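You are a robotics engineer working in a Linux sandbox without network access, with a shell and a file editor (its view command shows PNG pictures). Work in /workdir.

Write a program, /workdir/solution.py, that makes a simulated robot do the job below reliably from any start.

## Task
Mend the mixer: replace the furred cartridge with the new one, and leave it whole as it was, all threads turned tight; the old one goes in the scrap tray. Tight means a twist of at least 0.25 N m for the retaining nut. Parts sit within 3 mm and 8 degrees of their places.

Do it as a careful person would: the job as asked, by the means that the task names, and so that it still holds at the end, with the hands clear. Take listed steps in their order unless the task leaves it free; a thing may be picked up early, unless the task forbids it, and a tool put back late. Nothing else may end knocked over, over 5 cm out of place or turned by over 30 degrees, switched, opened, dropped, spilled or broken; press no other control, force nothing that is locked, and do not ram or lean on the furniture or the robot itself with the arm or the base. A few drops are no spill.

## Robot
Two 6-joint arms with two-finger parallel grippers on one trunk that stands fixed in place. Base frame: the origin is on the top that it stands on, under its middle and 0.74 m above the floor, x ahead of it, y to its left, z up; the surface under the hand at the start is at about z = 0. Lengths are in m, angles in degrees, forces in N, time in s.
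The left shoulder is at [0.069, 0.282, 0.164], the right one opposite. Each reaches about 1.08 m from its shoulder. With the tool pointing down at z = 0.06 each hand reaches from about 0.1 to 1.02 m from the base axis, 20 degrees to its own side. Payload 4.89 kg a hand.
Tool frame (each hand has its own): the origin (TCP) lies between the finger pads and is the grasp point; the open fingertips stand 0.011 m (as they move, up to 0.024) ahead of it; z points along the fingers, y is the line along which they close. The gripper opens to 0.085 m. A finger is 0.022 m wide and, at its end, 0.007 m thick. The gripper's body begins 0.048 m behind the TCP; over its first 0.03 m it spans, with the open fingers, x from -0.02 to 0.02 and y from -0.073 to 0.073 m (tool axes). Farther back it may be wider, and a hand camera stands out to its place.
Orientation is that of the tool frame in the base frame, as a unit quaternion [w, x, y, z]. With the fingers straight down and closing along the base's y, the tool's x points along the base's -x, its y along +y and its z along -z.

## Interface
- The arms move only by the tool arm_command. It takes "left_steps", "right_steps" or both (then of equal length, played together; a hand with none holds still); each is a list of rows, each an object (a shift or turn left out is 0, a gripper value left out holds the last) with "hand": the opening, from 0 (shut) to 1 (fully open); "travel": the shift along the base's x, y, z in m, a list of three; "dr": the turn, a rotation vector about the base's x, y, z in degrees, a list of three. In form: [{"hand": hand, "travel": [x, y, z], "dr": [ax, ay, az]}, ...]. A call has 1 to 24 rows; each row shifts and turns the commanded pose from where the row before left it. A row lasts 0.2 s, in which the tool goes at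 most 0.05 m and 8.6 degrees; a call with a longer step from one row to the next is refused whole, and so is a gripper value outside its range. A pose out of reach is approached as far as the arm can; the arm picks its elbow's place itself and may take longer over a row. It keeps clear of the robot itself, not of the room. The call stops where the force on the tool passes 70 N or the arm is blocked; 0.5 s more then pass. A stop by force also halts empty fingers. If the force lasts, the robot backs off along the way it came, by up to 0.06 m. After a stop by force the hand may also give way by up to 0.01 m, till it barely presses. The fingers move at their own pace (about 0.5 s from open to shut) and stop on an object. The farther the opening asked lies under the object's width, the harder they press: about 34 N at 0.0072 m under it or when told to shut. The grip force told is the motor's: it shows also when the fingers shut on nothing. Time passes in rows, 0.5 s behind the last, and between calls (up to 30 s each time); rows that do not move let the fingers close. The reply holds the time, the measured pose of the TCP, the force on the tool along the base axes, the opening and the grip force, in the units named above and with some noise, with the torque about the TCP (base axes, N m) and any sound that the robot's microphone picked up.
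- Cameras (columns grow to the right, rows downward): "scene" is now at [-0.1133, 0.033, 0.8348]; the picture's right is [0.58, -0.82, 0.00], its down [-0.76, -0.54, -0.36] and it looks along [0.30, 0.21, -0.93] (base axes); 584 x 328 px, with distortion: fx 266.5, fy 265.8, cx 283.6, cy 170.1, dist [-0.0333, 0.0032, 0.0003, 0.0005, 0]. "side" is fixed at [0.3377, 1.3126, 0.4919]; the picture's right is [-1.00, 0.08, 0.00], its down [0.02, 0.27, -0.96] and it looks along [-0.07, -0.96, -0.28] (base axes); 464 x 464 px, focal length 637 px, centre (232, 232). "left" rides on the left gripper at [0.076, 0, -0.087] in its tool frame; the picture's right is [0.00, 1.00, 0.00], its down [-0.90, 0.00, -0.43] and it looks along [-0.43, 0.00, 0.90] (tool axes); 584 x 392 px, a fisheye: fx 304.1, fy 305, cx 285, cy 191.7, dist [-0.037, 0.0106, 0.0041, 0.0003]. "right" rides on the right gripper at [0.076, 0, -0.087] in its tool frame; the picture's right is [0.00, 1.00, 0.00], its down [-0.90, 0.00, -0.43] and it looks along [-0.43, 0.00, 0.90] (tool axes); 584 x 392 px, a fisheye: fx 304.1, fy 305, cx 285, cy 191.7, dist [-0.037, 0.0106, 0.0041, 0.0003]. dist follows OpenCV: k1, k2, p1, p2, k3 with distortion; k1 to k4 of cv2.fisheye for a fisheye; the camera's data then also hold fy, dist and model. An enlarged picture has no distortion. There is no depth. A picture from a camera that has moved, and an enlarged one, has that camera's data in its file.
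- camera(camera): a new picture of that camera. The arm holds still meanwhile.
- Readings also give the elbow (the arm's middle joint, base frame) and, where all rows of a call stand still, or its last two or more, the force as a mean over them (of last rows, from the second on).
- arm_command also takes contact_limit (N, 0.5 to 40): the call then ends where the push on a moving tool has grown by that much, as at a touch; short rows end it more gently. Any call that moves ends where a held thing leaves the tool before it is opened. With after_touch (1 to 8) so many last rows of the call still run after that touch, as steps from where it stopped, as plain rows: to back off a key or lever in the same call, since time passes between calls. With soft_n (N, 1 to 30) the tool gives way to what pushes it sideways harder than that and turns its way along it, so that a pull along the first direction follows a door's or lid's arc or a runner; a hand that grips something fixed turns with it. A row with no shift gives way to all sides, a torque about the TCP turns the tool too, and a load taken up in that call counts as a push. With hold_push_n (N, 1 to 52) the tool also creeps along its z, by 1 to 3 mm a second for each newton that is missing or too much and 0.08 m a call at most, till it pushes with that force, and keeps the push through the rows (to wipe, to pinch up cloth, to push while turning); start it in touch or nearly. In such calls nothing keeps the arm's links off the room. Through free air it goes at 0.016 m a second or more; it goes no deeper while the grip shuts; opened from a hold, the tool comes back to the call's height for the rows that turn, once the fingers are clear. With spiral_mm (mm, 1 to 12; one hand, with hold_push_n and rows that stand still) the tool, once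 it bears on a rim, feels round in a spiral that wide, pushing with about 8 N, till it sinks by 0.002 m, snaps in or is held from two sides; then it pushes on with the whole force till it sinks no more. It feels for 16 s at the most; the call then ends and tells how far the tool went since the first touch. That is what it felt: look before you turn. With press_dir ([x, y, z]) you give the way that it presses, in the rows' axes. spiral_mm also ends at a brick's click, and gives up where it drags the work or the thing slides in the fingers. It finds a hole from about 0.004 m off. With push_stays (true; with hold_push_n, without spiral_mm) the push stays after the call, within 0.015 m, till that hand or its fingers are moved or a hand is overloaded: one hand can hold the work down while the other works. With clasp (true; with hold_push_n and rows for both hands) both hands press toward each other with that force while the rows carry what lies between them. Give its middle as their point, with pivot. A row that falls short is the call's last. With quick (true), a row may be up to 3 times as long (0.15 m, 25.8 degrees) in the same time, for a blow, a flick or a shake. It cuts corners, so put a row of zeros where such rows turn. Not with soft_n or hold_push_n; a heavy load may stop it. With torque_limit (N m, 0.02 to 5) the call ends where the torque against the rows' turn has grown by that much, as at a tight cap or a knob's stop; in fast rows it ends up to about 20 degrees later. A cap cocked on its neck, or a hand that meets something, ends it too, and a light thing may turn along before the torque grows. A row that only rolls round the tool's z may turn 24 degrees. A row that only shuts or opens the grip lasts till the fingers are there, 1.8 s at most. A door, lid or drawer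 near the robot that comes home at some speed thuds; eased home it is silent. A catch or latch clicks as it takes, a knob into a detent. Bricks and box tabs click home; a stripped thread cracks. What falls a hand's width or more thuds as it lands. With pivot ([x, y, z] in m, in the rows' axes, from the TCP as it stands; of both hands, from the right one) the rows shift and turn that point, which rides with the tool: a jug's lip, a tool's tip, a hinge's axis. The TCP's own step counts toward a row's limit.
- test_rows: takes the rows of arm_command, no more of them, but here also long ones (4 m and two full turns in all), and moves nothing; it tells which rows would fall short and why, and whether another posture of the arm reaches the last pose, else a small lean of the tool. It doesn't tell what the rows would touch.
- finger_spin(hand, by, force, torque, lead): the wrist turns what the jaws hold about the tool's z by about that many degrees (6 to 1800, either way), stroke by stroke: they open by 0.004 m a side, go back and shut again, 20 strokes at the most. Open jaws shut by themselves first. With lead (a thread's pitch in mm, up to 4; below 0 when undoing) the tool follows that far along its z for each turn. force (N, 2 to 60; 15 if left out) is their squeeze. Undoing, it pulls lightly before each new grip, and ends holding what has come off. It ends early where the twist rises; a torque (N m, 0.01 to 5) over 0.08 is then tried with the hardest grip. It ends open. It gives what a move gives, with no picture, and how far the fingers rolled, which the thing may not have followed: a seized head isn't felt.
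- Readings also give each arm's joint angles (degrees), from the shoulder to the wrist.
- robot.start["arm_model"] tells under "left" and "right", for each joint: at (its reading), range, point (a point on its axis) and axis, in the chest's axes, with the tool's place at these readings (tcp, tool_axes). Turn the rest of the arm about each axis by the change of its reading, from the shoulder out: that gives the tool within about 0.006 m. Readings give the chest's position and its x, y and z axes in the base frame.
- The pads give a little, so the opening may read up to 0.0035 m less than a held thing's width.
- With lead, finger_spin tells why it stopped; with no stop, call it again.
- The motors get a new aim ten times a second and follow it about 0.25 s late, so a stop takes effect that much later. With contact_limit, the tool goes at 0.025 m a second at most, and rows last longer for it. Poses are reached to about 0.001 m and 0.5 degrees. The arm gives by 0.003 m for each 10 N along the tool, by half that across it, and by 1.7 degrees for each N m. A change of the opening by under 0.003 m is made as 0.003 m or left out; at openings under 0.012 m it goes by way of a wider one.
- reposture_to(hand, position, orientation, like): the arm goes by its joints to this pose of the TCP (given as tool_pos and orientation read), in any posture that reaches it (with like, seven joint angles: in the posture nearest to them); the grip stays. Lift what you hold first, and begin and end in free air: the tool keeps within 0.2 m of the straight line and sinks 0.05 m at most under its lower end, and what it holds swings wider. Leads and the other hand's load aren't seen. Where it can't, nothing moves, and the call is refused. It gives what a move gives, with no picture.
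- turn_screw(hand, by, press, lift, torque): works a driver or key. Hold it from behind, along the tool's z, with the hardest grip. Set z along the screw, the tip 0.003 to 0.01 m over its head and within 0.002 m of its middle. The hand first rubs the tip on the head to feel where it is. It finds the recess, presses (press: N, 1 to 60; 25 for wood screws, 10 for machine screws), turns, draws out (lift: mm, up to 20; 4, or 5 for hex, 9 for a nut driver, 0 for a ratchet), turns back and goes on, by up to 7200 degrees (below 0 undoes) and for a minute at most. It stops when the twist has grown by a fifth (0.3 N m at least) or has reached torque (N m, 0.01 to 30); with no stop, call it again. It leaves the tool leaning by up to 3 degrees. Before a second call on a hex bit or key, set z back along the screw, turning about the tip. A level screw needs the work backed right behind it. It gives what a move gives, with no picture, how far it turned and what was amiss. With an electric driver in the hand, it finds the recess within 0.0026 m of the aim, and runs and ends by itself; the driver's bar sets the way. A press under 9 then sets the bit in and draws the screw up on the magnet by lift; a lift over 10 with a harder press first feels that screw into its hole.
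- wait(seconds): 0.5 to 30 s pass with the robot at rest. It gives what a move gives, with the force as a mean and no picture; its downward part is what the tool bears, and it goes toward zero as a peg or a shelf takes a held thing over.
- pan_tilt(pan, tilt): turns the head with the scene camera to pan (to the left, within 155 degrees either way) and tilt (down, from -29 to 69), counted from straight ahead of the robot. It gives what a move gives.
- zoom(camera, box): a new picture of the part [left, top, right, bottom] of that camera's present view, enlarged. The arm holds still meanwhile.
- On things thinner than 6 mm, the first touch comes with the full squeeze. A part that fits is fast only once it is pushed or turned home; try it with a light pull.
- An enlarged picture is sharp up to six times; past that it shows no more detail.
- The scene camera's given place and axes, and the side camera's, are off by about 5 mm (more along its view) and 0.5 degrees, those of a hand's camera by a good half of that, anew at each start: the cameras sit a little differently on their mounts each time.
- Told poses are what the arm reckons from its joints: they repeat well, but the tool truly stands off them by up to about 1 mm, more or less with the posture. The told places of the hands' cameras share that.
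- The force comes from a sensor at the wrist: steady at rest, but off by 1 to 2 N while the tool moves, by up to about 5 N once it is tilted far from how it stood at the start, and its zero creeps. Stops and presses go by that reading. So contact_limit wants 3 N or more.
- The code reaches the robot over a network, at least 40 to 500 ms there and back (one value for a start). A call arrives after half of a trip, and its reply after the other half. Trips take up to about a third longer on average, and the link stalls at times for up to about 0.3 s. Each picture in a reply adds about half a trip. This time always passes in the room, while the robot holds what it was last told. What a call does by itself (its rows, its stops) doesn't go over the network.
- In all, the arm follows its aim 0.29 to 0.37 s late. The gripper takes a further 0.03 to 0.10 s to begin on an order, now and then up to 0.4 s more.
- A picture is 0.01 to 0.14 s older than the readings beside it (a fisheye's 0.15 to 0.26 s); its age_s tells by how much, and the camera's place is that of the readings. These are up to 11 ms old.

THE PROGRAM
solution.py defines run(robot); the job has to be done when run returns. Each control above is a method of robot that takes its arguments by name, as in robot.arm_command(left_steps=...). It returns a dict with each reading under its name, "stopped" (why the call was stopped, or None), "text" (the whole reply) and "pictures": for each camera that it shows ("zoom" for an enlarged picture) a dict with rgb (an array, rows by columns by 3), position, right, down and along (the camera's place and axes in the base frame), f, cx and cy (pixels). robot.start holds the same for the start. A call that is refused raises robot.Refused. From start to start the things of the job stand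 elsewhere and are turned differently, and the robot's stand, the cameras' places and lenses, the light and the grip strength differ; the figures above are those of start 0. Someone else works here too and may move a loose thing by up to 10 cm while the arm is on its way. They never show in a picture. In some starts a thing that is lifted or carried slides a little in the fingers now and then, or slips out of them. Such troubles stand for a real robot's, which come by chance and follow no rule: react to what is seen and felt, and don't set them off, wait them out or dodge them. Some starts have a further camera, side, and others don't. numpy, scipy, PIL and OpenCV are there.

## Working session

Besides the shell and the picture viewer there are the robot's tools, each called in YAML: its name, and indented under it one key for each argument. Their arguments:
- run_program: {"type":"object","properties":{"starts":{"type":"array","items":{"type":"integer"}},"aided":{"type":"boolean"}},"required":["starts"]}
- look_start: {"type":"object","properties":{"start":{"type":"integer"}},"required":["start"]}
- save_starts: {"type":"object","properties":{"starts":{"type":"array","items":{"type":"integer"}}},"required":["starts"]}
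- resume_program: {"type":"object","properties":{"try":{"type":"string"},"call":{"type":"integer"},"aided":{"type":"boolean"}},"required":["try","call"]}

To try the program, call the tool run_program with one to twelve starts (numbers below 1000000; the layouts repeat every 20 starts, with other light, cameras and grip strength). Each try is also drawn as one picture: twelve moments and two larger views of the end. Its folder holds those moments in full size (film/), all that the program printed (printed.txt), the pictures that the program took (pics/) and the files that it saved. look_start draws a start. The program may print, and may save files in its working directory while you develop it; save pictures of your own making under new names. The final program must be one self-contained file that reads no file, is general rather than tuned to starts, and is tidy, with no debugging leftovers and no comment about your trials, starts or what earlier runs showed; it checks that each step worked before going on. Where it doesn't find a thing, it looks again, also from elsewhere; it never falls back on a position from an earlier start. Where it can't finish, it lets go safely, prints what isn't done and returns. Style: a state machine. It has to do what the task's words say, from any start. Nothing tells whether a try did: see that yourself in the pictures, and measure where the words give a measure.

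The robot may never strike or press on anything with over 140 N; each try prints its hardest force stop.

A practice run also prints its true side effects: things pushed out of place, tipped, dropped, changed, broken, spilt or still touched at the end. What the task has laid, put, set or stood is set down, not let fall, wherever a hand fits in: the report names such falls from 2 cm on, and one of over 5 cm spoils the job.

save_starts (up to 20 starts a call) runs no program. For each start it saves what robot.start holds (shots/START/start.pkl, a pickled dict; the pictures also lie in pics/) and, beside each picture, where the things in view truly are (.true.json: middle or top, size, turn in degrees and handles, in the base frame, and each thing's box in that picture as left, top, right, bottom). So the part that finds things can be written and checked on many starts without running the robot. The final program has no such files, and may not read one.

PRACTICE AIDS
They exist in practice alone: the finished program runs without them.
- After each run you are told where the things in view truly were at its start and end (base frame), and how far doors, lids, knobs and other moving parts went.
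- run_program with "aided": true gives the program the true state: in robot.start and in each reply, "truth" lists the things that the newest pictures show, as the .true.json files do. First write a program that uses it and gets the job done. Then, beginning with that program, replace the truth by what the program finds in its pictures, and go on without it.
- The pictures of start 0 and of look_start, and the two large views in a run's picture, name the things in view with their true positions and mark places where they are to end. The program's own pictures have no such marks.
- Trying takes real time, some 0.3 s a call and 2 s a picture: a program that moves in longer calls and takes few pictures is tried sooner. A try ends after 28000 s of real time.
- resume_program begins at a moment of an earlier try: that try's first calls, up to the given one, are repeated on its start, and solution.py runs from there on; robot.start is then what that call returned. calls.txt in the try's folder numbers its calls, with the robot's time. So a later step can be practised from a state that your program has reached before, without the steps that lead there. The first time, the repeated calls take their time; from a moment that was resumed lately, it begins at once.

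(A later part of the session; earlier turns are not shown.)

run_program:
  starts: [128,129,130,131,133,135,136,137,138,139]

```text
start 128: the program ran to its end; ended at 410 s after 280 calls; force stops 0; side effects: none; picture: runs/058_start128/film.png
truly, at the start (base frame, m): guest room mixer middle [0.194, 0.119, 0.064], turned -63.0 degrees; new cartridge middle [0.269, 0.339, 0.038], turned -75.0 degrees; dome cover middle [0.215, 0.13, 0.131], turned -63.0 degrees; tap lever middle [0.185, 0.115, 0.167], turned -63.0 degrees; scrap top [0.251, -0.149, 0.004], turned -90.0 degrees; mixer leaflet middle [0.53, 0.336, 0.133], turned -92.0 degrees
truly, at the end (base frame, m): guest room mixer middle [0.194, 0.119, 0.064], turned -63.0 degrees; new cartridge middle [0.214, 0.129, 0.133], turned -63.0 degrees; dome cover middle [0.215, 0.13, 0.131], turned -63.0 degrees; tap lever middle [0.185, 0.114, 0.167], turned -63.0 degrees; furred cartridge middle [0.25, -0.152, 0.038], turned -90.0 degrees; scrap top [0.251, -0.149, 0.004], turned -90.0 degrees; scrap tray middle [0.251, -0.149, 0.015], turned -90.0 degrees; plant bay light switch middle [0.41, -0.505, 0.344], turned to 18.0 degrees (shut 0.0, open 18.0); tape carton middle [0.21, -0.41, 0.021], turned -79.0 degrees
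truly, parts that move: plant bay light switch turns from 0 (shut) to 18 (open) degrees: 18 at the start, 18 to 18 on the way, 18 at the end
The mixer is mended.

start 129: the program ran to its end; ended at 398 s after 279 calls; force stops 0; side effects: none; picture: runs/058_start129/film.png
truly, at the start (base frame, m): guest room mixer middle [0.198, 0.141, 0.064], turned -109.0 degrees; new cartridge middle [0.278, 0.386, 0.038], turned -114.0 degrees; dome cover middle [0.221, 0.133, 0.131], turned -109.0 degrees; tap lever middle [0.189, 0.144, 0.167], turned -109.0 degrees; scrap top [0.305, -0.125, 0.004], turned -122.0 degrees; mixer leaflet middle [0.554, 0.389, 0.133], turned -89.0 degrees; spares tray middle [0.279, 0.385, 0.006], turned -114.0 degrees; scrap tray middle [0.305, -0.125, 0.015], turned -122.0 degrees
truly, at the end (base frame, m): guest room mixer middle [0.198, 0.141, 0.064], turned -109.0 degrees; new cartridge middle [0.221, 0.133, 0.133], turned -108.0 degrees; dome cover middle [0.221, 0.133, 0.131], turned -109.0 degrees; tap lever middle [0.19, 0.144, 0.167], turned -109.0 degrees; furred cartridge middle [0.303, -0.124, 0.038], turned -90.0 degrees; scrap top [0.305, -0.125, 0.004], turned -122.0 degrees; scrap tray middle [0.305, -0.125, 0.015], turned -122.0 degrees; plant bay light switch middle [0.46, -0.455, 0.344], turned to 18.0 degrees (shut 0.0, open 18.0); tape carton middle [0.26, -0.36, 0.021], turned -79.0 degrees
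truly, parts that move: teal welcome box inner wall turns from 90 (shut) to 0 (open) degrees: 0 at the start, 0 to 0 on the way, 0 at the end; plant bay light switch turns from 0 (shut) to 18 (open) degrees: 18 at the start, 18 to 18 on the way, 18 at the end
The mixer is mended.

start 130: the program ran to its end; ended at 418 s after 278 calls; force stops 0; side effects: none; picture: runs/058_start130/film.png
truly, at the start (base frame, m): guest room mixer middle [0.187, 0.034, 0.064], turned -62.0 degrees; new cartridge middle [0.235, 0.283, 0.038], turned -88.0 degrees; dome cover middle [0.208, 0.045, 0.131], turned -62.0 degrees; tap lever middle [0.179, 0.029, 0.167], turned -62.0 degrees; scrap top [0.279, -0.214, 0.004], turned -74.0 degrees; plant bay light switch middle [0.41, -0.505, 0.344], turned to 18.0 degrees (shut 0.0, open 18.0); mixer leaflet middle [0.435, 0.408, 0.133], turned -89.0 degrees; scrap tray middle [0.279, -0.214, 0.015], turned -74.0 degrees
truly, at the end (base frame, m): guest room mixer middle [0.187, 0.033, 0.064], turned -62.0 degrees; new cartridge middle [0.207, 0.045, 0.133], turned -62.0 degrees; dome cover middle [0.208, 0.045, 0.131], turned -62.0 degrees; tap lever middle [0.179, 0.029, 0.167], turned -62.0 degrees; furred cartridge middle [0.278, -0.212, 0.038], turned -90.0 degrees; scrap top [0.279, -0.214, 0.004], turned -74.0 degrees; scrap tray middle [0.279, -0.214, 0.015], turned -74.0 degrees; plant bay light switch middle [0.41, -0.505, 0.344], turned to 18.0 degrees (shut 0.0, open 18.0); tape carton middle [0.21, -0.41, 0.021], turned -79.0 degrees
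truly, parts that move: plant bay light switch turns from 0 (shut) to 18 (open) degrees: 18 at the start, 18 to 18 on the way, 18 at the end; teal welcome box front wall turns from 90 (shut) to 0 (open) degrees: -0 at the start, -0 to -0 on the way, -0 at the end; teal welcome box back wall turns from 90 (shut) to 0 (open) degrees: -0 at the start, -0 to -0 on the way, -0 at the end; teal welcome box inner wall turns from 90 (shut) to 0 (open) degrees: 0 at the start, 0 to 0 on the way, 0 at the end; teal welcome box lid turns from 90 (shut) to 0 (open) degrees: -0 at the start, -0 to -0 on the way, -0 at the end; teal welcome box lid flap turns from 90 (shut) to 0 (open) degrees: -0 at the start, -0 to -0 on the way, -0 at the end; teal welcome box left side turns from 90 (shut) to 0 (open) degrees: 0 at the start, 0 to 0 on the way, 0 at the end; teal welcome box left back ear turns from 90 (shut) to 0 (open) degrees: 0 at the start, 0 to 0 on the way, 0 at the end
The mixer is mended.

start 131: the program ran to its end; ended at 448 s after 306 calls; force stops 0; side effects: none; picture: runs/058_start131/film.png
truly, at the start (base frame, m): guest room mixer middle [0.22, 0.069, 0.064], turned -122.0 degrees; new cartridge middle [0.275, 0.292, 0.038], turned -97.0 degrees; dome cover middle [0.24, 0.056, 0.131], turned -122.0 degrees; tap lever middle [0.211, 0.074, 0.167], turned -122.0 degrees; scrap top [0.372, -0.158, 0.004], turned -101.0 degrees; plant bay light switch middle [0.46, -0.455, 0.344], turned to 18.0 degrees (shut 0.0, open 18.0); mixer leaflet middle [0.522, 0.439, 0.133], turned -78.0 degrees; scrap tray middle [0.372, -0.158, 0.015], turned -101.0 degrees; spares tray middle [0.276, 0.292, 0.006], turned -97.0 degrees
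truly, at the end (base frame, m): guest room mixer middle [0.22, 0.068, 0.064], turned -122.0 degrees; new cartridge middle [0.239, 0.056, 0.133], turned -123.0 degrees; dome cover middle [0.24, 0.056, 0.131], turned -123.0 degrees; tap lever middle [0.212, 0.074, 0.167], turned -123.0 degrees; furred cartridge middle [0.37, -0.156, 0.038], turned -90.0 degrees; scrap top [0.372, -0.158, 0.004], turned -101.0 degrees; scrap tray middle [0.372, -0.158, 0.015], turned -101.0 degrees; plant bay light switch middle [0.46, -0.455, 0.344], turned to 18.0 degrees (shut 0.0, open 18.0); tape carton middle [0.26, -0.36, 0.021], turned -79.0 degrees
truly, parts that move: plant bay light switch turns from 0 (shut) to 18 (open) degrees: 18 at the start, 18 to 18 on the way, 18 at the end
Trouble: the fingers have missed the ring
The mixer is mended.

start 133: the program ran to its end; ended at 461 s after 273 calls; force stops 0; side effects: none; picture: runs/058_start133/film.png
truly, at the start (base frame, m): guest room mixer middle [0.212, 0.081, 0.064], turned -71.0 degrees; new cartridge middle [0.313, 0.37, 0.038], turned -117.0 degrees; dome cover middle [0.235, 0.089, 0.131], turned -71.0 degrees; tap lever middle [0.203, 0.078, 0.167], turned -71.0 degrees; scrap top [0.306, -0.173, 0.004], turned -91.0 degrees; mixer leaflet middle [0.527, 0.449, 0.133], turned -94.0 degrees; plant bay light switch middle [0.46, -0.455, 0.344], turned to 18.0 degrees (shut 0.0, open 18.0); spares tray middle [0.314, 0.37, 0.006], turned -117.0 degrees
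truly, at the end (base frame, m): guest room mixer middle [0.212, 0.081, 0.064], turned -72.0 degrees; new cartridge middle [0.233, 0.088, 0.133], turned -72.0 degrees; dome cover middle [0.235, 0.088, 0.131], turned -72.0 degrees; tap lever middle [0.202, 0.077, 0.167], turned -72.0 degrees; furred cartridge middle [0.302, -0.172, 0.038], turned -89.0 degrees; scrap top [0.306, -0.173, 0.004], turned -91.0 degrees; scrap tray middle [0.306, -0.173, 0.015], turned -91.0 degrees; plant bay light switch middle [0.46, -0.455, 0.344], turned to 18.0 degrees (shut 0.0, open 18.0); tape carton middle [0.26, -0.36, 0.021], turned -79.0 degrees
truly, parts that move: plant bay light switch turns from 0 (shut) to 18 (open) degrees: 18 at the start, 18 to 18 on the way, 18 at the end
The mixer is mended.

start 135: the program ran to its end; ended at 491 s after 281 calls; force stops 0; side effects: none; picture: runs/058_start135/film.png
truly, at the start (base frame, m): guest room mixer middle [0.209, -0.031, 0.064], turned -85.0 degrees; new cartridge middle [0.275, 0.291, 0.038], turned -90.0 degrees; dome cover middle [0.233, -0.029, 0.131], turned -85.0 degrees; tap lever middle [0.199, -0.032, 0.167], turned -85.0 degrees; scrap top [0.295, -0.247, 0.004], turned -63.0 degrees; plant bay light switch middle [0.41, -0.555, 0.344], turned to 18.0 degrees (shut 0.0, open 18.0); mixer leaflet middle [0.481, 0.33, 0.133], turned -87.0 degrees; scrap tray middle [0.295, -0.247, 0.015], turned -63.0 degrees
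truly, at the end (base frame, m): guest room mixer middle [0.209, -0.032, 0.064], turned -86.0 degrees; new cartridge middle [0.232, -0.03, 0.133], turned -87.0 degrees; dome cover middle [0.233, -0.03, 0.131], turned -86.0 degrees; tap lever middle [0.199, -0.033, 0.167], turned -85.0 degrees; furred cartridge middle [0.294, -0.248, 0.038], turned -90.0 degrees; scrap top [0.295, -0.247, 0.004], turned -63.0 degrees; scrap tray middle [0.295, -0.247, 0.015], turned -63.0 degrees; plant bay light switch middle [0.41, -0.555, 0.344], turned to 18.0 degrees (shut 0.0, open 18.0); tape carton middle [0.21, -0.46, 0.021], turned -79.0 degrees
truly, parts that move: plant bay light switch turns from 0 (shut) to 18 (open) degrees: 18 at the start, 18 to 18 on the way, 18 at the end
The mixer is mended.

start 136: the program ran to its end; ended at 516 s after 280 calls; force stops 0; side effects: none; picture: runs/058_start136/film.png
truly, at the start (base frame, m): guest room mixer middle [0.198, 0.057, 0.064], turned -21.0 degrees; new cartridge middle [0.322, 0.308, 0.038], turned -91.0 degrees; dome cover middle [0.207, 0.079, 0.131], turned -21.0 degrees; tap lever middle [0.195, 0.047, 0.167], turned -21.0 degrees; scrap top [0.307, -0.173, 0.004], turned -108.0 degrees; plant bay light switch middle [0.46, -0.455, 0.344], turned to 18.0 degrees (shut 0.0, open 18.0); mixer leaflet middle [0.539, 0.403, 0.133], turned -79.0 degrees; scrap tray middle [0.307, -0.173, 0.015], turned -108.0 degrees; spares tray middle [0.323, 0.308, 0.006], turned -91.0 degrees
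truly, at the end (base frame, m): guest room mixer middle [0.198, 0.056, 0.064], turned -21.0 degrees; new cartridge middle [0.206, 0.077, 0.133], turned -21.0 degrees; dome cover middle [0.206, 0.079, 0.131], turned -20.0 degrees; tap lever middle [0.193, 0.048, 0.167], turned -22.0 degrees; furred cartridge middle [0.306, -0.171, 0.038], turned -90.0 degrees; scrap top [0.307, -0.173, 0.004], turned -108.0 degrees; scrap tray middle [0.307, -0.173, 0.015], turned -108.0 degrees; plant bay light switch middle [0.46, -0.455, 0.344], turned to 18.0 degrees (shut 0.0, open 18.0); tape carton middle [0.26, -0.36, 0.021], turned -79.0 degrees
truly, parts that move: plant bay light switch turns from 0 (shut) to 18 (open) degrees: 18 at the start, 18 to 18 on the way, 18 at the end
The mixer is mended.

start 137: the program ran to its end; ended at 481 s after 283 calls; force stops 0; side effects: none; picture: runs/058_start137/film.png
truly, at the start (base frame, m): guest room mixer middle [0.21, 0.057, 0.064], turned -88.0 degrees; new cartridge middle [0.299, 0.36, 0.038], turned -106.0 degrees; dome cover middle [0.234, 0.057, 0.131], turned -88.0 degrees; tap lever middle [0.2, 0.056, 0.167], turned -88.0 degrees; scrap top [0.362, -0.216, 0.004], turned -67.0 degrees; plant bay light switch middle [0.46, -0.505, 0.344], turned to 18.0 degrees (shut 0.0, open 18.0); mixer leaflet middle [0.542, 0.403, 0.133], turned -84.0 degrees; scrap tray middle [0.362, -0.216, 0.015], turned -67.0 degrees
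truly, at the end (base frame, m): guest room mixer middle [0.209, 0.057, 0.064], turned -90.0 degrees; new cartridge middle [0.232, 0.057, 0.133], turned -90.0 degrees; dome cover middle [0.233, 0.057, 0.131], turned -90.0 degrees; tap lever middle [0.199, 0.056, 0.167], turned -90.0 degrees; furred cartridge middle [0.361, -0.217, 0.038], turned -90.0 degrees; scrap top [0.362, -0.216, 0.004], turned -67.0 degrees; scrap tray middle [0.362, -0.216, 0.015], turned -67.0 degrees; plant bay light switch middle [0.46, -0.505, 0.344], turned to 18.0 degrees (shut 0.0, open 18.0); tape carton middle [0.26, -0.41, 0.021], turned -79.0 degrees
truly, parts that move: plant bay light switch turns from 0 (shut) to 18 (open) degrees: 18 at the start, 18 to 18 on the way, 18 at the end
The mixer is mended.

start 138: the program ran to its end; ended at 439 s after 285 calls; force stops 0; side effects: none; picture: runs/058_start138/film.png
truly, at the start (base frame, m): guest room mixer middle [0.237, 0.133, 0.064], turned -105.0 degrees; new cartridge middle [0.273, 0.375, 0.038], turned -98.0 degrees; dome cover middle [0.26, 0.127, 0.131], turned -105.0 degrees; tap lever middle [0.227, 0.136, 0.167], turned -105.0 degrees; scrap top [0.295, -0.106, 0.004], turned -57.0 degrees; mixer leaflet middle [0.512, 0.373, 0.133], turned -97.0 degrees; plant bay light switch middle [0.46, -0.455, 0.344], turned to 18.0 degrees (shut 0.0, open 18.0); scrap tray middle [0.295, -0.106, 0.015], turned -57.0 degrees; spares tray middle [0.274, 0.374, 0.006], turned -98.0 degrees
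truly, at the end (base frame, m): guest room mixer middle [0.237, 0.133, 0.064], turned -107.0 degrees; new cartridge middle [0.259, 0.127, 0.133], turned -106.0 degrees; dome cover middle [0.26, 0.126, 0.131], turned -106.0 degrees; tap lever middle [0.227, 0.136, 0.168], turned -107.0 degrees; furred cartridge middle [0.292, -0.108, 0.038], turned -90.0 degrees; scrap top [0.295, -0.106, 0.004], turned -57.0 degrees; scrap tray middle [0.295, -0.106, 0.015], turned -57.0 degrees; plant bay light switch middle [0.46, -0.455, 0.344], turned to 18.0 degrees (shut 0.0, open 18.0); tape carton middle [0.26, -0.36, 0.021], turned -79.0 degrees
truly, parts that move: plant bay light switch turns from 0 (shut) to 18 (open) degrees: 18 at the start, 18 to 18 on the way, 18 at the end; teal welcome box lid flap turns from 90 (shut) to 0 (open) degrees: -0 at the start, -0 to -0 on the way, -0 at the end
The mixer is mended.

start 139: the program ran to its end; ended at 413 s after 283 calls; force stops 0; side effects: none; picture: runs/058_start139/film.png
truly, at the start (base frame, m): guest room mixer middle [0.204, 0.204, 0.064], turned -89.0 degrees; new cartridge middle [0.317, 0.392, 0.038], turned -104.0 degrees; dome cover middle [0.228, 0.205, 0.131], turned -89.0 degrees; tap lever middle [0.195, 0.204, 0.167], turned -89.0 degrees; scrap top [0.306, -0.184, 0.004], turned -66.0 degrees; mixer leaflet middle [0.524, 0.397, 0.133], turned -85.0 degrees; spares tray middle [0.318, 0.392, 0.006], turned -104.0 degrees; scrap tray middle [0.306, -0.184, 0.015], turned -66.0 degrees
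truly, at the end (base frame, m): guest room mixer middle [0.204, 0.204, 0.064], turned -89.0 degrees; new cartridge middle [0.227, 0.205, 0.133], turned -89.0 degrees; dome cover middle [0.228, 0.204, 0.131], turned -90.0 degrees; tap lever middle [0.194, 0.204, 0.167], turned -89.0 degrees; furred cartridge middle [0.306, -0.184, 0.038], turned -90.0 degrees; scrap top [0.306, -0.184, 0.004], turned -66.0 degrees; scrap tray middle [0.306, -0.184, 0.015], turned -66.0 degrees; plant bay light switch middle [0.46, -0.455, 0.344], turned to 18.0 degrees (shut 0.0, open 18.0); tape carton middle [0.26, -0.36, 0.021], turned -79.0 degrees
truly, parts that move: plant bay light switch turns from 0 (shut) to 18 (open) degrees: 18 at the start, 18 to 18 on the way, 18 at the end
The mixer is mended.
```

View /workdir/runs/058_start138/film.png

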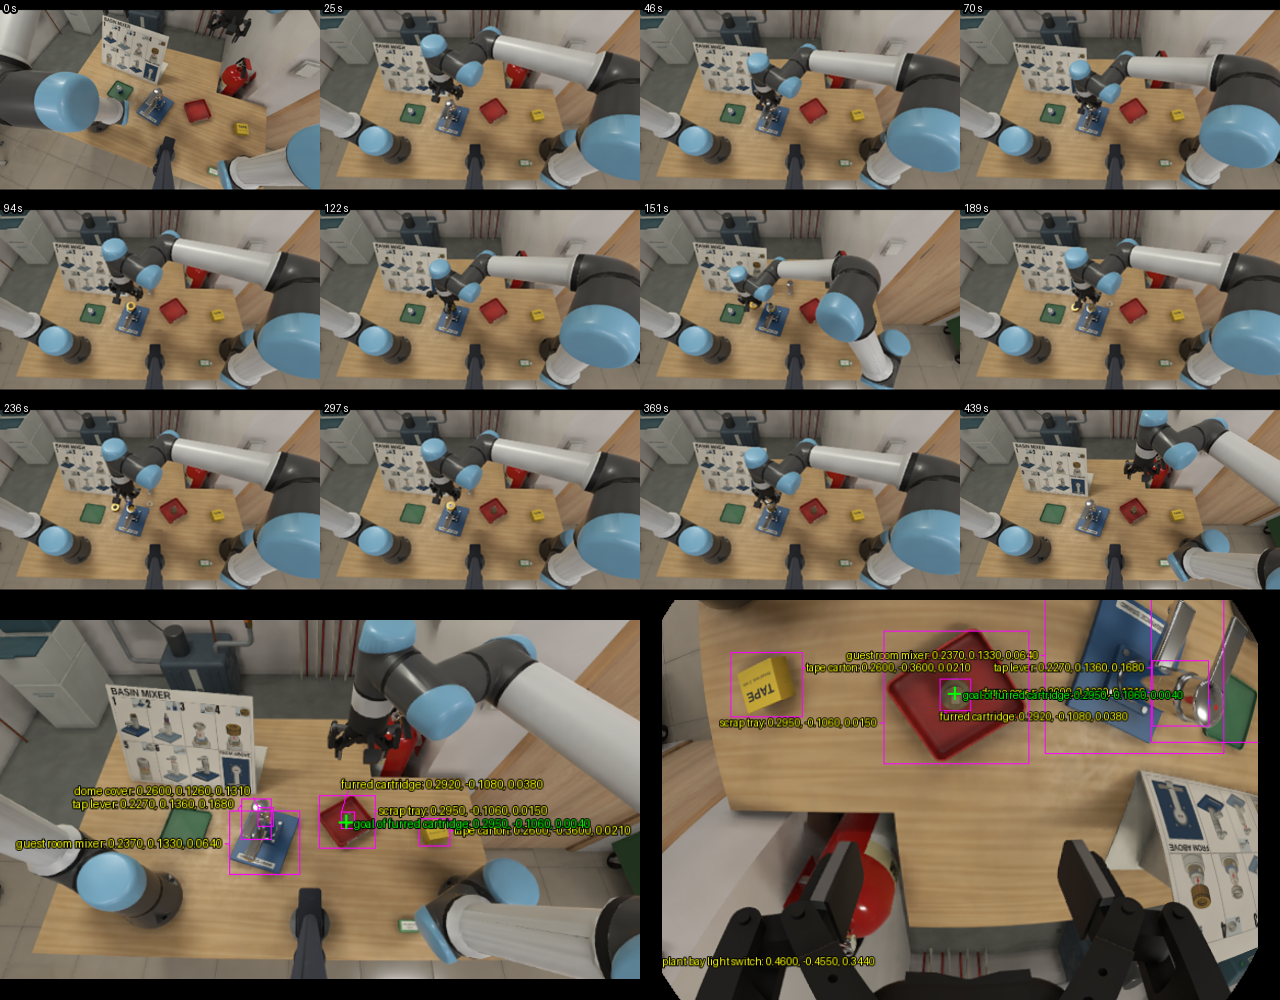

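```bash
cd /workdir && ls runs/058_start138/film runs/058_start138/pics | head -70; tail -30 runs/058_start138/calls.txt | cut -c1-260
```

```text
runs/058_start138/film:
00_0s.png
01_25s.png
02_46s.png
03_70s.png
04_94s.png
05_122s.png
06_151s.png
07_189s.png
08_236s.png
09_297s.png
10_369s.png
11_439s.png

runs/058_start138/pics:
000_left.json
000_left.png
000_right.json
000_right.png
000_scene.json
000_scene.png
000_side.json
000_side.png
008_scene.json
008_scene.png
009_zoom.json
009_zoom.png
011_zoom.json
011_zoom.png
015_zoom.json
015_zoom.png
018_zoom.json
018_zoom.png
023_scene.json
023_scene.png
024_zoom.json
024_zoom.png
026_zoom.json
026_zoom.png
027_zoom.json
027_zoom.png
045_zoom.json
045_zoom.png
053_zoom.json
053_zoom.png
054_zoom.json
054_zoom.png
069_zoom.json
069_zoom.png
077_zoom.json
077_zoom.png
078_zoom.json
078_zoom.png
113_zoom.json
113_zoom.png
120_zoom.json
120_zoom.png
121_zoom.json
121_zoom.png
130_zoom.json
130_zoom.png
137_zoom.json
137_zoom.png
139_zoom.json
139_zoom.png
140_zoom.json
140_zoom.png
150_zoom.json
150_zoom.png
156_zoom.json
256 398.5 s test_rows
257 399.7 s arm_command
258 402.5 s arm_command
259 403.7 s arm_command
260 405.7 s arm_command
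261 408.7 s arm_command
262 408.9 s zoom
263 409.3 s zoom
264 410.6 s arm_command
265 413.5 s arm_command
266 414.7 s arm_command
267 415.9 s arm_command
268 417.3 s arm_command
269 417.5 s zoom
270 417.9 s zoom
271 419.3 s arm_command
272 421.8 s arm_command
273 423.3 s arm_command
274 424.9 s arm_command
275 426.5 s arm_command
276 428.1 s arm_command
277 429.7 s arm_command
278 431.4 s arm_command
279 433.0 s arm_command
280 433.1 s zoom
281 433.6 s zoom
282 436.4 s arm_command
283 436.6 s zoom
284 437.0 s zoom
285 438.6 s arm_command
```

```bash
cd /workdir && cat src/f_job.py | grep -v '# dev$' | head -420
```

```text
# ----------------------------------------------------------------------------- the job

OVER_MIXER = 0.235          # the height from which the hand looks at the mixer
STANDOFF = 0.065            # how far back from a grasp it looks at a part
HOVER = 0.031               # how high a part is brought to where it is put down
PITCH = 0.0015              # of the nut's thread
NUT_TURN = 1090             # from tight to free
TIGHT = 0.35                # N m, as the mean of four readings
ATTEMPTS = 8                # troubles with one part before the job is given up
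AWAY, NEAR = 140, 10        # bearings of the left hand from its shoulder
MEETING = frame((0.40, 0.15, 0.42), 70) @ turned((0, 90, 0))    # where a part changes hands


class Job:
    """The state machine.  The right hand does the work; the left helps to turn a fallen part upright."""

    def __init__(self, robot):
        self.robot, self.left, self.right = robot, Arm(robot, "left"), Arm(robot, "right")
        self.bench = Bench([self.left.base, self.right.base])
        self.steps = ([(part, "off") for part in (LEVER, DOME, NUT, RING, OLD)]
                      + [(part, "on") for part in (NEW, RING, NUT, DOME, LEVER)])
        self.parked = self.surveyed = self.calibrated = False
        self.pan, self.head_error = 0, np.eye(4)    # where the head looks, and how far its camera is off
        self.nut_open = 0                           # by how many degrees the nut is undone
        self.troubles = Counter()                   # how many there have been with each part
        self.lost_at = self.found = None            # where a part went missing, and its pose when found

    @property
    def part(self):
        return self.steps[0][0] if self.steps else OLD

    @property
    def dismantling(self):
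        return self.steps[0][1] == "off"

    # ---- ways

    def travel(self, arm, goal, opening=None, rest=0):
        """Goes to the goal in an arch over what stands in the way."""
        things, arch = [CLUTTER, *self.bench.obstacles(), *arm.bumps], []
        poses = arm.way(arm.pose, goal, pace=0.01)
        for k, pose in enumerate(poses if len(poses) > 2 else []):
            points = np.vstack([arm.hull(pose, arm.opening), arm.hull(pose, opening or arm.opening)])
            lift = max(0.0, shortfall(points, things, 0.022, 0.012))
            while len(arch) > 1 and ((arch[-1][1] - arch[-2][1]) * (k - arch[-1][0])
                                     <= (lift - arch[-1][1]) * (arch[-1][0] - arch[-2][0])):
                arch.pop()
            arch.append((k, lift))
        arm.move(*[raised(poses[k], lift) for k, lift in arch if lift > 0], goal, opening=opening, rest=rest)

    def swing_left(self, bearing):
        """Brings the left hand round its shoulder, high above the table."""
        left = self.left
        x, y = left.pose[:2, 3] - left.base
        poses = [downward([*left.base + 0.5 * frame(yaw=yaw)[:2, 0], 0.45], 0)
                 for yaw in np.linspace(np.degrees(np.arctan2(y, x)), bearing, 6)]
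        poses = [downward(pose[:3, 3], left.heading(pose) + 180) for pose in poses]
        self.travel(left, poses[0])
        left.move(*poses[1:])

    def choose(self, arm, options, purpose):
        """The cheapest of these options that leaves the hand room and is in reach."""
        things = self.bench.obstacles() + arm.bumps
        options = sorted((option for option in options if option.pose[2, 2] < -0.75), key=lambda option: option.cost)
        roomy = (option for margin in (0.008, 0.004, 0.001) for option in options
                 if arm.spans(option.pose) and shortfall(arm.hull(option.pose, option.opening), things, margin) < 0)
        refused = []
        for option in roomy:
            if len(refused) > 30:
                break
            if (any(alike(option.pose, pose, 0.015, 12) for pose in refused)
                    or any(alike(option.pose, pose, 0.07, 12) for pose in arm.barred)):
                continue
            if arm.reaches(backed(option.pose, STANDOFF), raised(option.pose, -0.02)):
                return option
            refused.append(option.pose)
        raise Cramped(f"the hand finds no way to {purpose}")

    def choose_grasp(self, part, pose, grasps):
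        """How the right hand is to take the part at that pose, with one of these grasps."""
        options = []
        for grasp in grasps:
            fitting, turns = grasp is part.grasp, range(-180, 180, 15)
            if part is LEVER:
                turns = (0, 15, -15, 30, -30, 180) if fitting else (0,)
            for turn in turns:
                goal = pose @ frame(yaw=turn) @ grasp.pose
                awkward = abs(turn) / 400 if fitting else 2 + goal[2, 2] + abs(wrapped(yaw_of(goal) - 180)) / 900
                options.append(Option(grasp.cost + awkward, goal, grasp.width + LEEWAY, grasp))
        return self.choose(self.right, options, f"take the {part.name}")

    def choose_spot(self, arm):
        """The pose in which to put down what the arm holds, where the right hand has room to take it up again."""
        part, options, tall = arm.load, [], [self.bench.skyline, *self.right.bumps]
        if part is OLD:
            spots, leans, rolls = self.bench.scrap_spots(), (0, 90, -90), (0, 15, -15)
        else:
            spots = [(cost, place) for cost, place in self.bench.spots(part)
                     if shortfall(self.right.under_wrist(downward(place, 180)), tall, 0.045) < 0]
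            leans, rolls = (0, 28, -28) if arm.held[2, 2] > -0.75 else (0,), (0,)
        for yaw, roll, lean in corners(range(0, 360, 45), rolls, leans):
            goal = part.resting(tilted(yaw, roll, lean), (0, 0, 0.005)) @ inv(arm.held)
            awkward = abs(wrapped(yaw_of(goal) - 180)) / 400 + abs(roll) / 40
            options += [Option(cost + awkward, frame(place) @ goal, arm.opening + LEEWAY) for cost, place in spots]
        return raised(self.choose(arm, options, f"put the {part.name} down").pose @ arm.held, -0.005)

    # ---- looks

    def overview(self):
        """A picture of the whole table from the head."""
        self.travel(self.right, downward((0.45, 0, 0.42), 180))
        self.robot.pan_tilt(pan=self.pan, tilt=62)
        lens = self.robot.camera(camera="scene")["pictures"]["scene"]
        table = View(lens, camera_pose(lens)).pixels(corners((0.05, 0.75), (-0.44, 0.58), (0,)))
        picture = zoom(self.robot, "scene", lens, table)
        return View(picture, self.head_error @ camera_pose(picture))

    def see_mixer(self, turn=0.0):
        """Goes over the mixer and takes its pose anew."""
        arm, bench = self.right, self.bench
        for reach in (0.018, 0.006):
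            self.travel(arm, bench.mixer @ downward((0, 0, OVER_MIXER), turn), None if arm.load else arm.STROKE, rest=2)
            blinds = placed(arm.load.bulk, arm.pose @ arm.held) if arm.load else []
            view = arm.look(apply(bench.mixer, np.vstack([PLATE_BOX, (0, 0, STEM_TOP)])), blinds)
            pose, quality = best(fit([view], PLATE, bench.mixer, (8, 8, 0.3, FIXED, FIXED, 4), far)
                                 for far in (0.005, reach))
            if quality < 0.6:
                break
            shift = norm((pose - bench.mixer)[:2, 3])
            bench.mixer = raised(pose, bench.mixer[2, 3] - pose[2, 3])
            if shift < 0.004:
                return
        raise Moved("the mixer is not where it was")

    def see_seated(self, part):
        """How far the topmost part of the mixer stands over its seat."""
        self.see_mixer()
        seat = self.bench.seat(part)
        self.bench.mounted.remove(part)
        view = self.right.look(apply(seat, grown(part.box, 0.012)), self.bench.solids())
        pose, quality = best(fit([view], part.shape, raised(seat, rise), (0.3, 0.3, 3, 0.5, 0.5, part.swivel), 0.003)
                             for rise in (0, part.play))
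        if quality < 0.4:
            raise Trouble(f"the {part.name} is not seen on the mixer")
        self.bench.mounted.append(part)
        return pose[2, 3] - seat[2, 3]

    def see_held(self):
        """Takes the pose of the part in the right hand anew; tells whether it could."""
        arm = self.right
        part = arm.load
        shape = {NEW: LUGGED, LEVER: HUB}.get(part, part.shape) if arm.grasp is part.grasp else part.shape
        view = arm.look(apply(arm.pose @ arm.held, grown(part.box, 0.012)))
        tool, spread = view.pose @ inv(arm.mount), (2.5, 2, 2.5, 2, 3, part.swivel)
        fits = [fit([view], shape, tool @ arm.held, spread, 0.002)]
        if fits[0][1] < 0.9:
            slides = [nudge((x, 0, z, 0, pitch, 0)) for x, z, pitch in corners((-4, 0, 4), (-6, -2, 2, 6), (-7, 0, 7))]
            fits += [fit([view], shape, tool @ slide @ arm.held, spread, 0.003) for slide in slides]
            fits += [fit([view], shape, pose, spread, 0.0015) for pose, _, _ in ranked(fits)[:4]]
        pose, quality = best(fits)
        if quality > 0.5:
            arm.held = inv(tool) @ pose
        return quality > 0.5

    def look_down_on(self, part, pose, margin):
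        """A picture of a standing part from where the hand would set out to take it."""
        arm = self.right
        goal = self.choose_grasp(part, pose, [part.grasp, *part.pinches]).pose
        self.bench.places[part] = pose
        self.travel(arm, backed(goal, STANDOFF), arm.STROKE, rest=2)
        del self.bench.places[part]
        return arm.look(apply(pose, grown(part.outline, margin + 0.01)))

    def see_standing(self, part, pose):
        """The pose of a loose part that was left at about that pose."""
        half = 0.06 if part is NEW else 0.02
        view = self.look_down_on(part, pose, half)
        turns = range(0, 360, 10) if part is LEVER else (0, 30, 60) if part.swivel > 1 else (0,)
        pose, quality = find(view, part.shape, [pose @ frame(yaw=turn) for turn in turns], half,
                             (2, 2, FIXED, FIXED, FIXED, 2 * part.swivel))
        if quality < 0.55:
            raise Trouble(f"the {part.name} is not where it was")
        return pose

    def see_lug(self, pose):
        """The pose of the standing new cartridge, turned to its lug."""
        spread = (2, 2, FIXED, FIXED, FIXED, 6)
        for turn in (0, 120, -120):
            view = self.look_down_on(NEW, frame(pose[:3, 3], yaw_of(self.right.pose) + turn), 0.015)
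            lugged = find_lug(view, fit([view], NEW.shape, pose, spread, 0.003)[0])
            if lugged is not None:
                lugged, quality, _ = fit([view], LUGGED, lugged, spread, 0.0015)
                if quality > 0.6:
                    return lugged
        raise Trouble("the lug of the new cartridge does not show")

    def see_lost(self, part, place, floors):
        """Looks at a place from two sides; gives the part's likeliest pose there and how well it fits."""
        arm, solids, views = self.right, self.bench.solids(), []
        middle = np.r_[place, floors[0] + 0.015]
        poses = [(back + abs(pitch) / 300 + abs(yaw - 180) / 3000,
                  frame(middle) @ tilted(yaw, 0, pitch) @ downward((0, 0, back), 0))
                 for yaw in range(0, 360, 30) for pitch in (0, 20, -20, 38, -38) for back in (0.1, 0.14, 0.2)]
        for _ in range(2):
            eyes = [view.pose[:3, 3] - middle for view in views]
            options = []
            for cost, pose in poses:
                eye = (pose @ arm.mount)[:3, 3]
                if all(np.dot(eye - middle, other) < 0.87 * norm(eye - middle) * norm(other) for other in eyes):
                    blind = hidden(middle + corners((-0.02, 0.02), (-0.02, 0.02), (0,)), eye, solids).mean()
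                    options.append(Option(cost + blind, pose, arm.STROKE))
            self.travel(arm, self.choose(arm, options, "look there").pose, arm.STROKE, rest=2)
            reach = (-0.05 - part.extent, 0.05 + part.extent)
            views.append(arm.look(middle + corners(reach, reach, (0, 0.02)), solids))
        pose, quality = locate(views, part, [np.r_[place, floor] for floor in floors], solids)
        mistaken = any(norm(apply(pose, part.middle) - apply(at, other.middle)) < 0.015
                       for other, at in self.bench.places.items())
        return pose, 0.0 if mistaken else quality

    def see_scrap(self):
        """Goes over the scrap tray and takes its pose anew."""
        arm, bench = self.right, self.bench
        self.travel(arm, downward(bench.scrap[:3, 3] + (0.03, 0, 0.2), 180), rest=2)
        view = arm.look(apply(bench.scrap, corners((-0.15, 0.15), (-0.15, 0.15), (0,))))
        table = Map(view, TRAY_RIM)
        tray, score = table.rectangle(table.red, 0.13, 0.12)
        if score < 0.6:
            raise Moved("the scrap tray is not where it was")
        bench.scrap = tray

    # ---- handwork

    def take(self, arm, part, grasp, goal):
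        """Feels its way to the goal and shuts the fingers on the part."""
        self.travel(arm, backed(goal, 0.045), grasp.width + LEEWAY)
        if arm.feel(goal, 8, 0.005):
            if norm((arm.pose - goal)[:3, 3]) > 0.003:
                arm.move(backed(goal, 0.045))
                raise Trouble(f"the fingers met something on their way to the {part.name}")
            arm.shift(0.004)
        arm.close(part, grasp)

    def lift(self, height):
        """Lifts the held part with care; lets it go if it is caught."""
        arm = self.right
        if arm.feel(raised(arm.pose, height), 8, 0.002):
            arm.shift(min(arm.push, 0) / arm.STIFFNESS)
            arm.release()
            raise Trouble(f"the {self.part.name} is stuck")

    def pull(self):
        """Draws a push fit off, harder each time, and rocks it a little."""
        arm, start = self.right, self.right.height
        there, back = (row(turn=arm.pose[:3, 0] * rock) for rock in (0.8, -0.8))
        for lift in (0.003, 0.0015, 0.001, 0.001, 0.001, 0.001, 0.001, 0.001):
            arm.shift(lift)
            if arm.push < -20:
                arm.play([there, {}, back, back, {}, there, {}, {}])
            if arm.push > -10 and arm.height > start + 0.0015:
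                return
        arm.shift(arm.push / arm.STIFFNESS)
        raise Trouble(f"the {arm.load.name} does not come off")

    def press_home(self, part):
        """Presses a push fit straight down with the fingertips, giving way sideways, till it snaps."""
        arm = self.right
        top = self.bench.seat(part) @ downward((0, 0, part.height + FINGERTIP), 0)
        self.travel(arm, raised(top, 0.012), 0.031 if part is DOME else 0.013)
        arm.click, free = None, arm.force
        if not arm.feel(raised(top, -0.008), 5, 0.002):
            raise Trouble(f"the fingers do not meet the {part.name}")
        for _ in range(10):
            arm.shift(-0.003, (arm.force - free)[:2] / (2 * arm.STIFFNESS))
            if arm.push > 52 or arm.click == "snap":
                break
        arm.shift(0.004 + max(arm.push, 0) / arm.STIFFNESS)

    def take_nut(self, roll):
        """Takes the nut anew, square on its axis, with the last joint at roll."""
        arm, again = self.right, self.right.load is NUT
        if again:
            arm.release()
        arm.spin(roll - arm.roll(arm.pose))
        rise = PITCH * np.clip(self.nut_open, 0, NUT_TURN) / 360
        goal = self.bench.seat(NUT) @ frame((0, 0, rise), yaw_of(arm.pose) - yaw_of(self.bench.mixer)) @ NUT.grasp.pose
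        if again:
            arm.move(goal, rest=1)
            arm.close(NUT, NUT.grasp)
        else:
            self.take(arm, NUT, NUT.grasp, goal)

    def turn_nut(self, angle, pace=24, **options):
        """Turns the held nut along its thread; tells whether it has got stiff."""
        arm, start = self.right, self.right.roll(self.right.pose)
        stiff = arm.spin(angle, PITCH, pace, **options)
        self.nut_open += arm.roll(arm.pose) - start
        return stiff

    def unscrew(self):
        """Undoes the nut stroke by stroke till it follows a light pull."""
        arm = self.right
        self.take_nut(-150)
        for stroke in range(8):
            if self.nut_open > NUT_TURN - 200:
                arm.shift(0.0025)
                if arm.push > -4:
                    self.nut_open = NUT_TURN
                    return
                arm.shift(-0.0025)
            if stroke:
                self.take_nut(-150)
            else:
                self.turn_nut(24, 8)
            self.turn_nut(138 - arm.roll(arm.pose))
        raise Trouble("the nut does not come off")

    def screw(self):
        """Runs the nut down stroke by stroke, and tightens it in short steps."""
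        arm = self.right
        for _ in range(7):
            self.take_nut(138)
            brisk = np.clip(self.nut_open - 60, 0, 288)
            stiff = brisk > 0 and self.turn_nut(-brisk, torque_limit=0.25)
            if not stiff and brisk < 280:
                stiff = self.turn_nut(brisk - 288, 6, torque_limit=0.2)
            twists = []
            while stiff and len(twists) < 8:
                arm.play([row(turn=(0, 0, -3))])
                twists.append(arm.twist)
                if sum(twists[-4:]) / 4 > TIGHT:
                    return arm.release()
        raise Trouble("the nut does not get tight")

    # ---- states: each returns the next

    def resume(self):
        """Goes on from where things are."""
        bench, right, part = self.bench, self.right, self.part
        if right.load in bench.mounted:
            right.release()
        if self.left.load:
            return self.lay_down
        if not self.parked:
            return self.park
        if not self.surveyed:
            return self.survey
        if not self.calibrated:
            return self.calibrate
        if not self.steps:
            return self.finish
        if right.load:
            return self.hand_over if right.grasp.turns and part is not OLD else self.lay_down
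        if part in bench.mounted:
            return self.unfasten if self.dismantling else self.fasten
        if part not in bench.places:
            return self.search
        if not self.dismantling:
            return self.pick_up
        self.steps.pop(0)
        return self.resume

    def park(self):
        """Takes the left arm out of the way."""
        self.left.move(backed(self.left.pose, 0.04))
        self.swing_left(AWAY)
        self.parked = True
        return self.resume

    def survey(self):
        """Finds the mixer and the trays."""
        for pan in (0, 12, -12):
            self.pan = pan
            view = self.overview()
            if self.bench.survey(view):
                self.surveyed = True
                return self.resume
        raise Trouble("the mixer and its trays are not all seen")

    def calibrate(self):
        """Finds how the cameras of the right hand and the head sit on their mounts, from three looks at the mixer."""
        arm, bench, views = self.right, self.bench, []
        self.travel(arm, bench.mixer @ downward((0, 0, 0.25), 0), rest=2)
        roll = arm.roll(arm.pose)
        whole = apply(bench.mixer, np.vstack([PLATE_BOX, corners((-0.03, 0.03), (-0.03, 0.03), (0.18,))]))
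        for turn in (0, 72, -144) if abs(roll) < 95 else -np.sign(roll) * np.array([0, 72, 72]):
            if turn:
                arm.spin(turn)
                arm.play([{}])
            views.append(arm.look(whole))
        mixer, quality, change = fit(views, WHOLE_MIXER, bench.mixer, (15, 15, 0.1, 0.15, 0.15, 3), 0.018,
                                     mount_spread=(3, 3, 5, 0.4, 0.4, 0.4))
        arm.spin(roll - arm.roll(arm.pose))
        if quality < 0.7:
            raise Moved("the mixer is not where it was")
        arm.mount, self.head_error = arm.mount @ change, frame((mixer - bench.mixer)[:3, 3])
        self.calibrated, self.surveyed = True, False
        return self.resume

    def unfasten(self):
        """Takes the topmost part off the mixer."""
        arm, part = self.right, self.part
        if part is OLD:
            self.see_scrap()
        self.see_seated(part)
        if part is NUT:
            self.unscrew()
        else:
            self.take(arm, part, part.grasp, self.bench.seat(part) @ part.grasp.pose)
        if part in (LEVER, DOME):
            self.pull()
        self.lift(0.012)
        self.bench.mounted.remove(part)
        arm.rise_to(STEM_TOP + 0.008 + part.grasp.pose[2, 3])
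        if part is NUT:
            arm.spin(30 - arm.roll(arm.pose))
        return self.carry_low if part is OLD else self.lay_down

    def carry_low(self):
        """Brings the old cartridge down beside the scrap tray and in just over its rim."""
        arm = self.right
```

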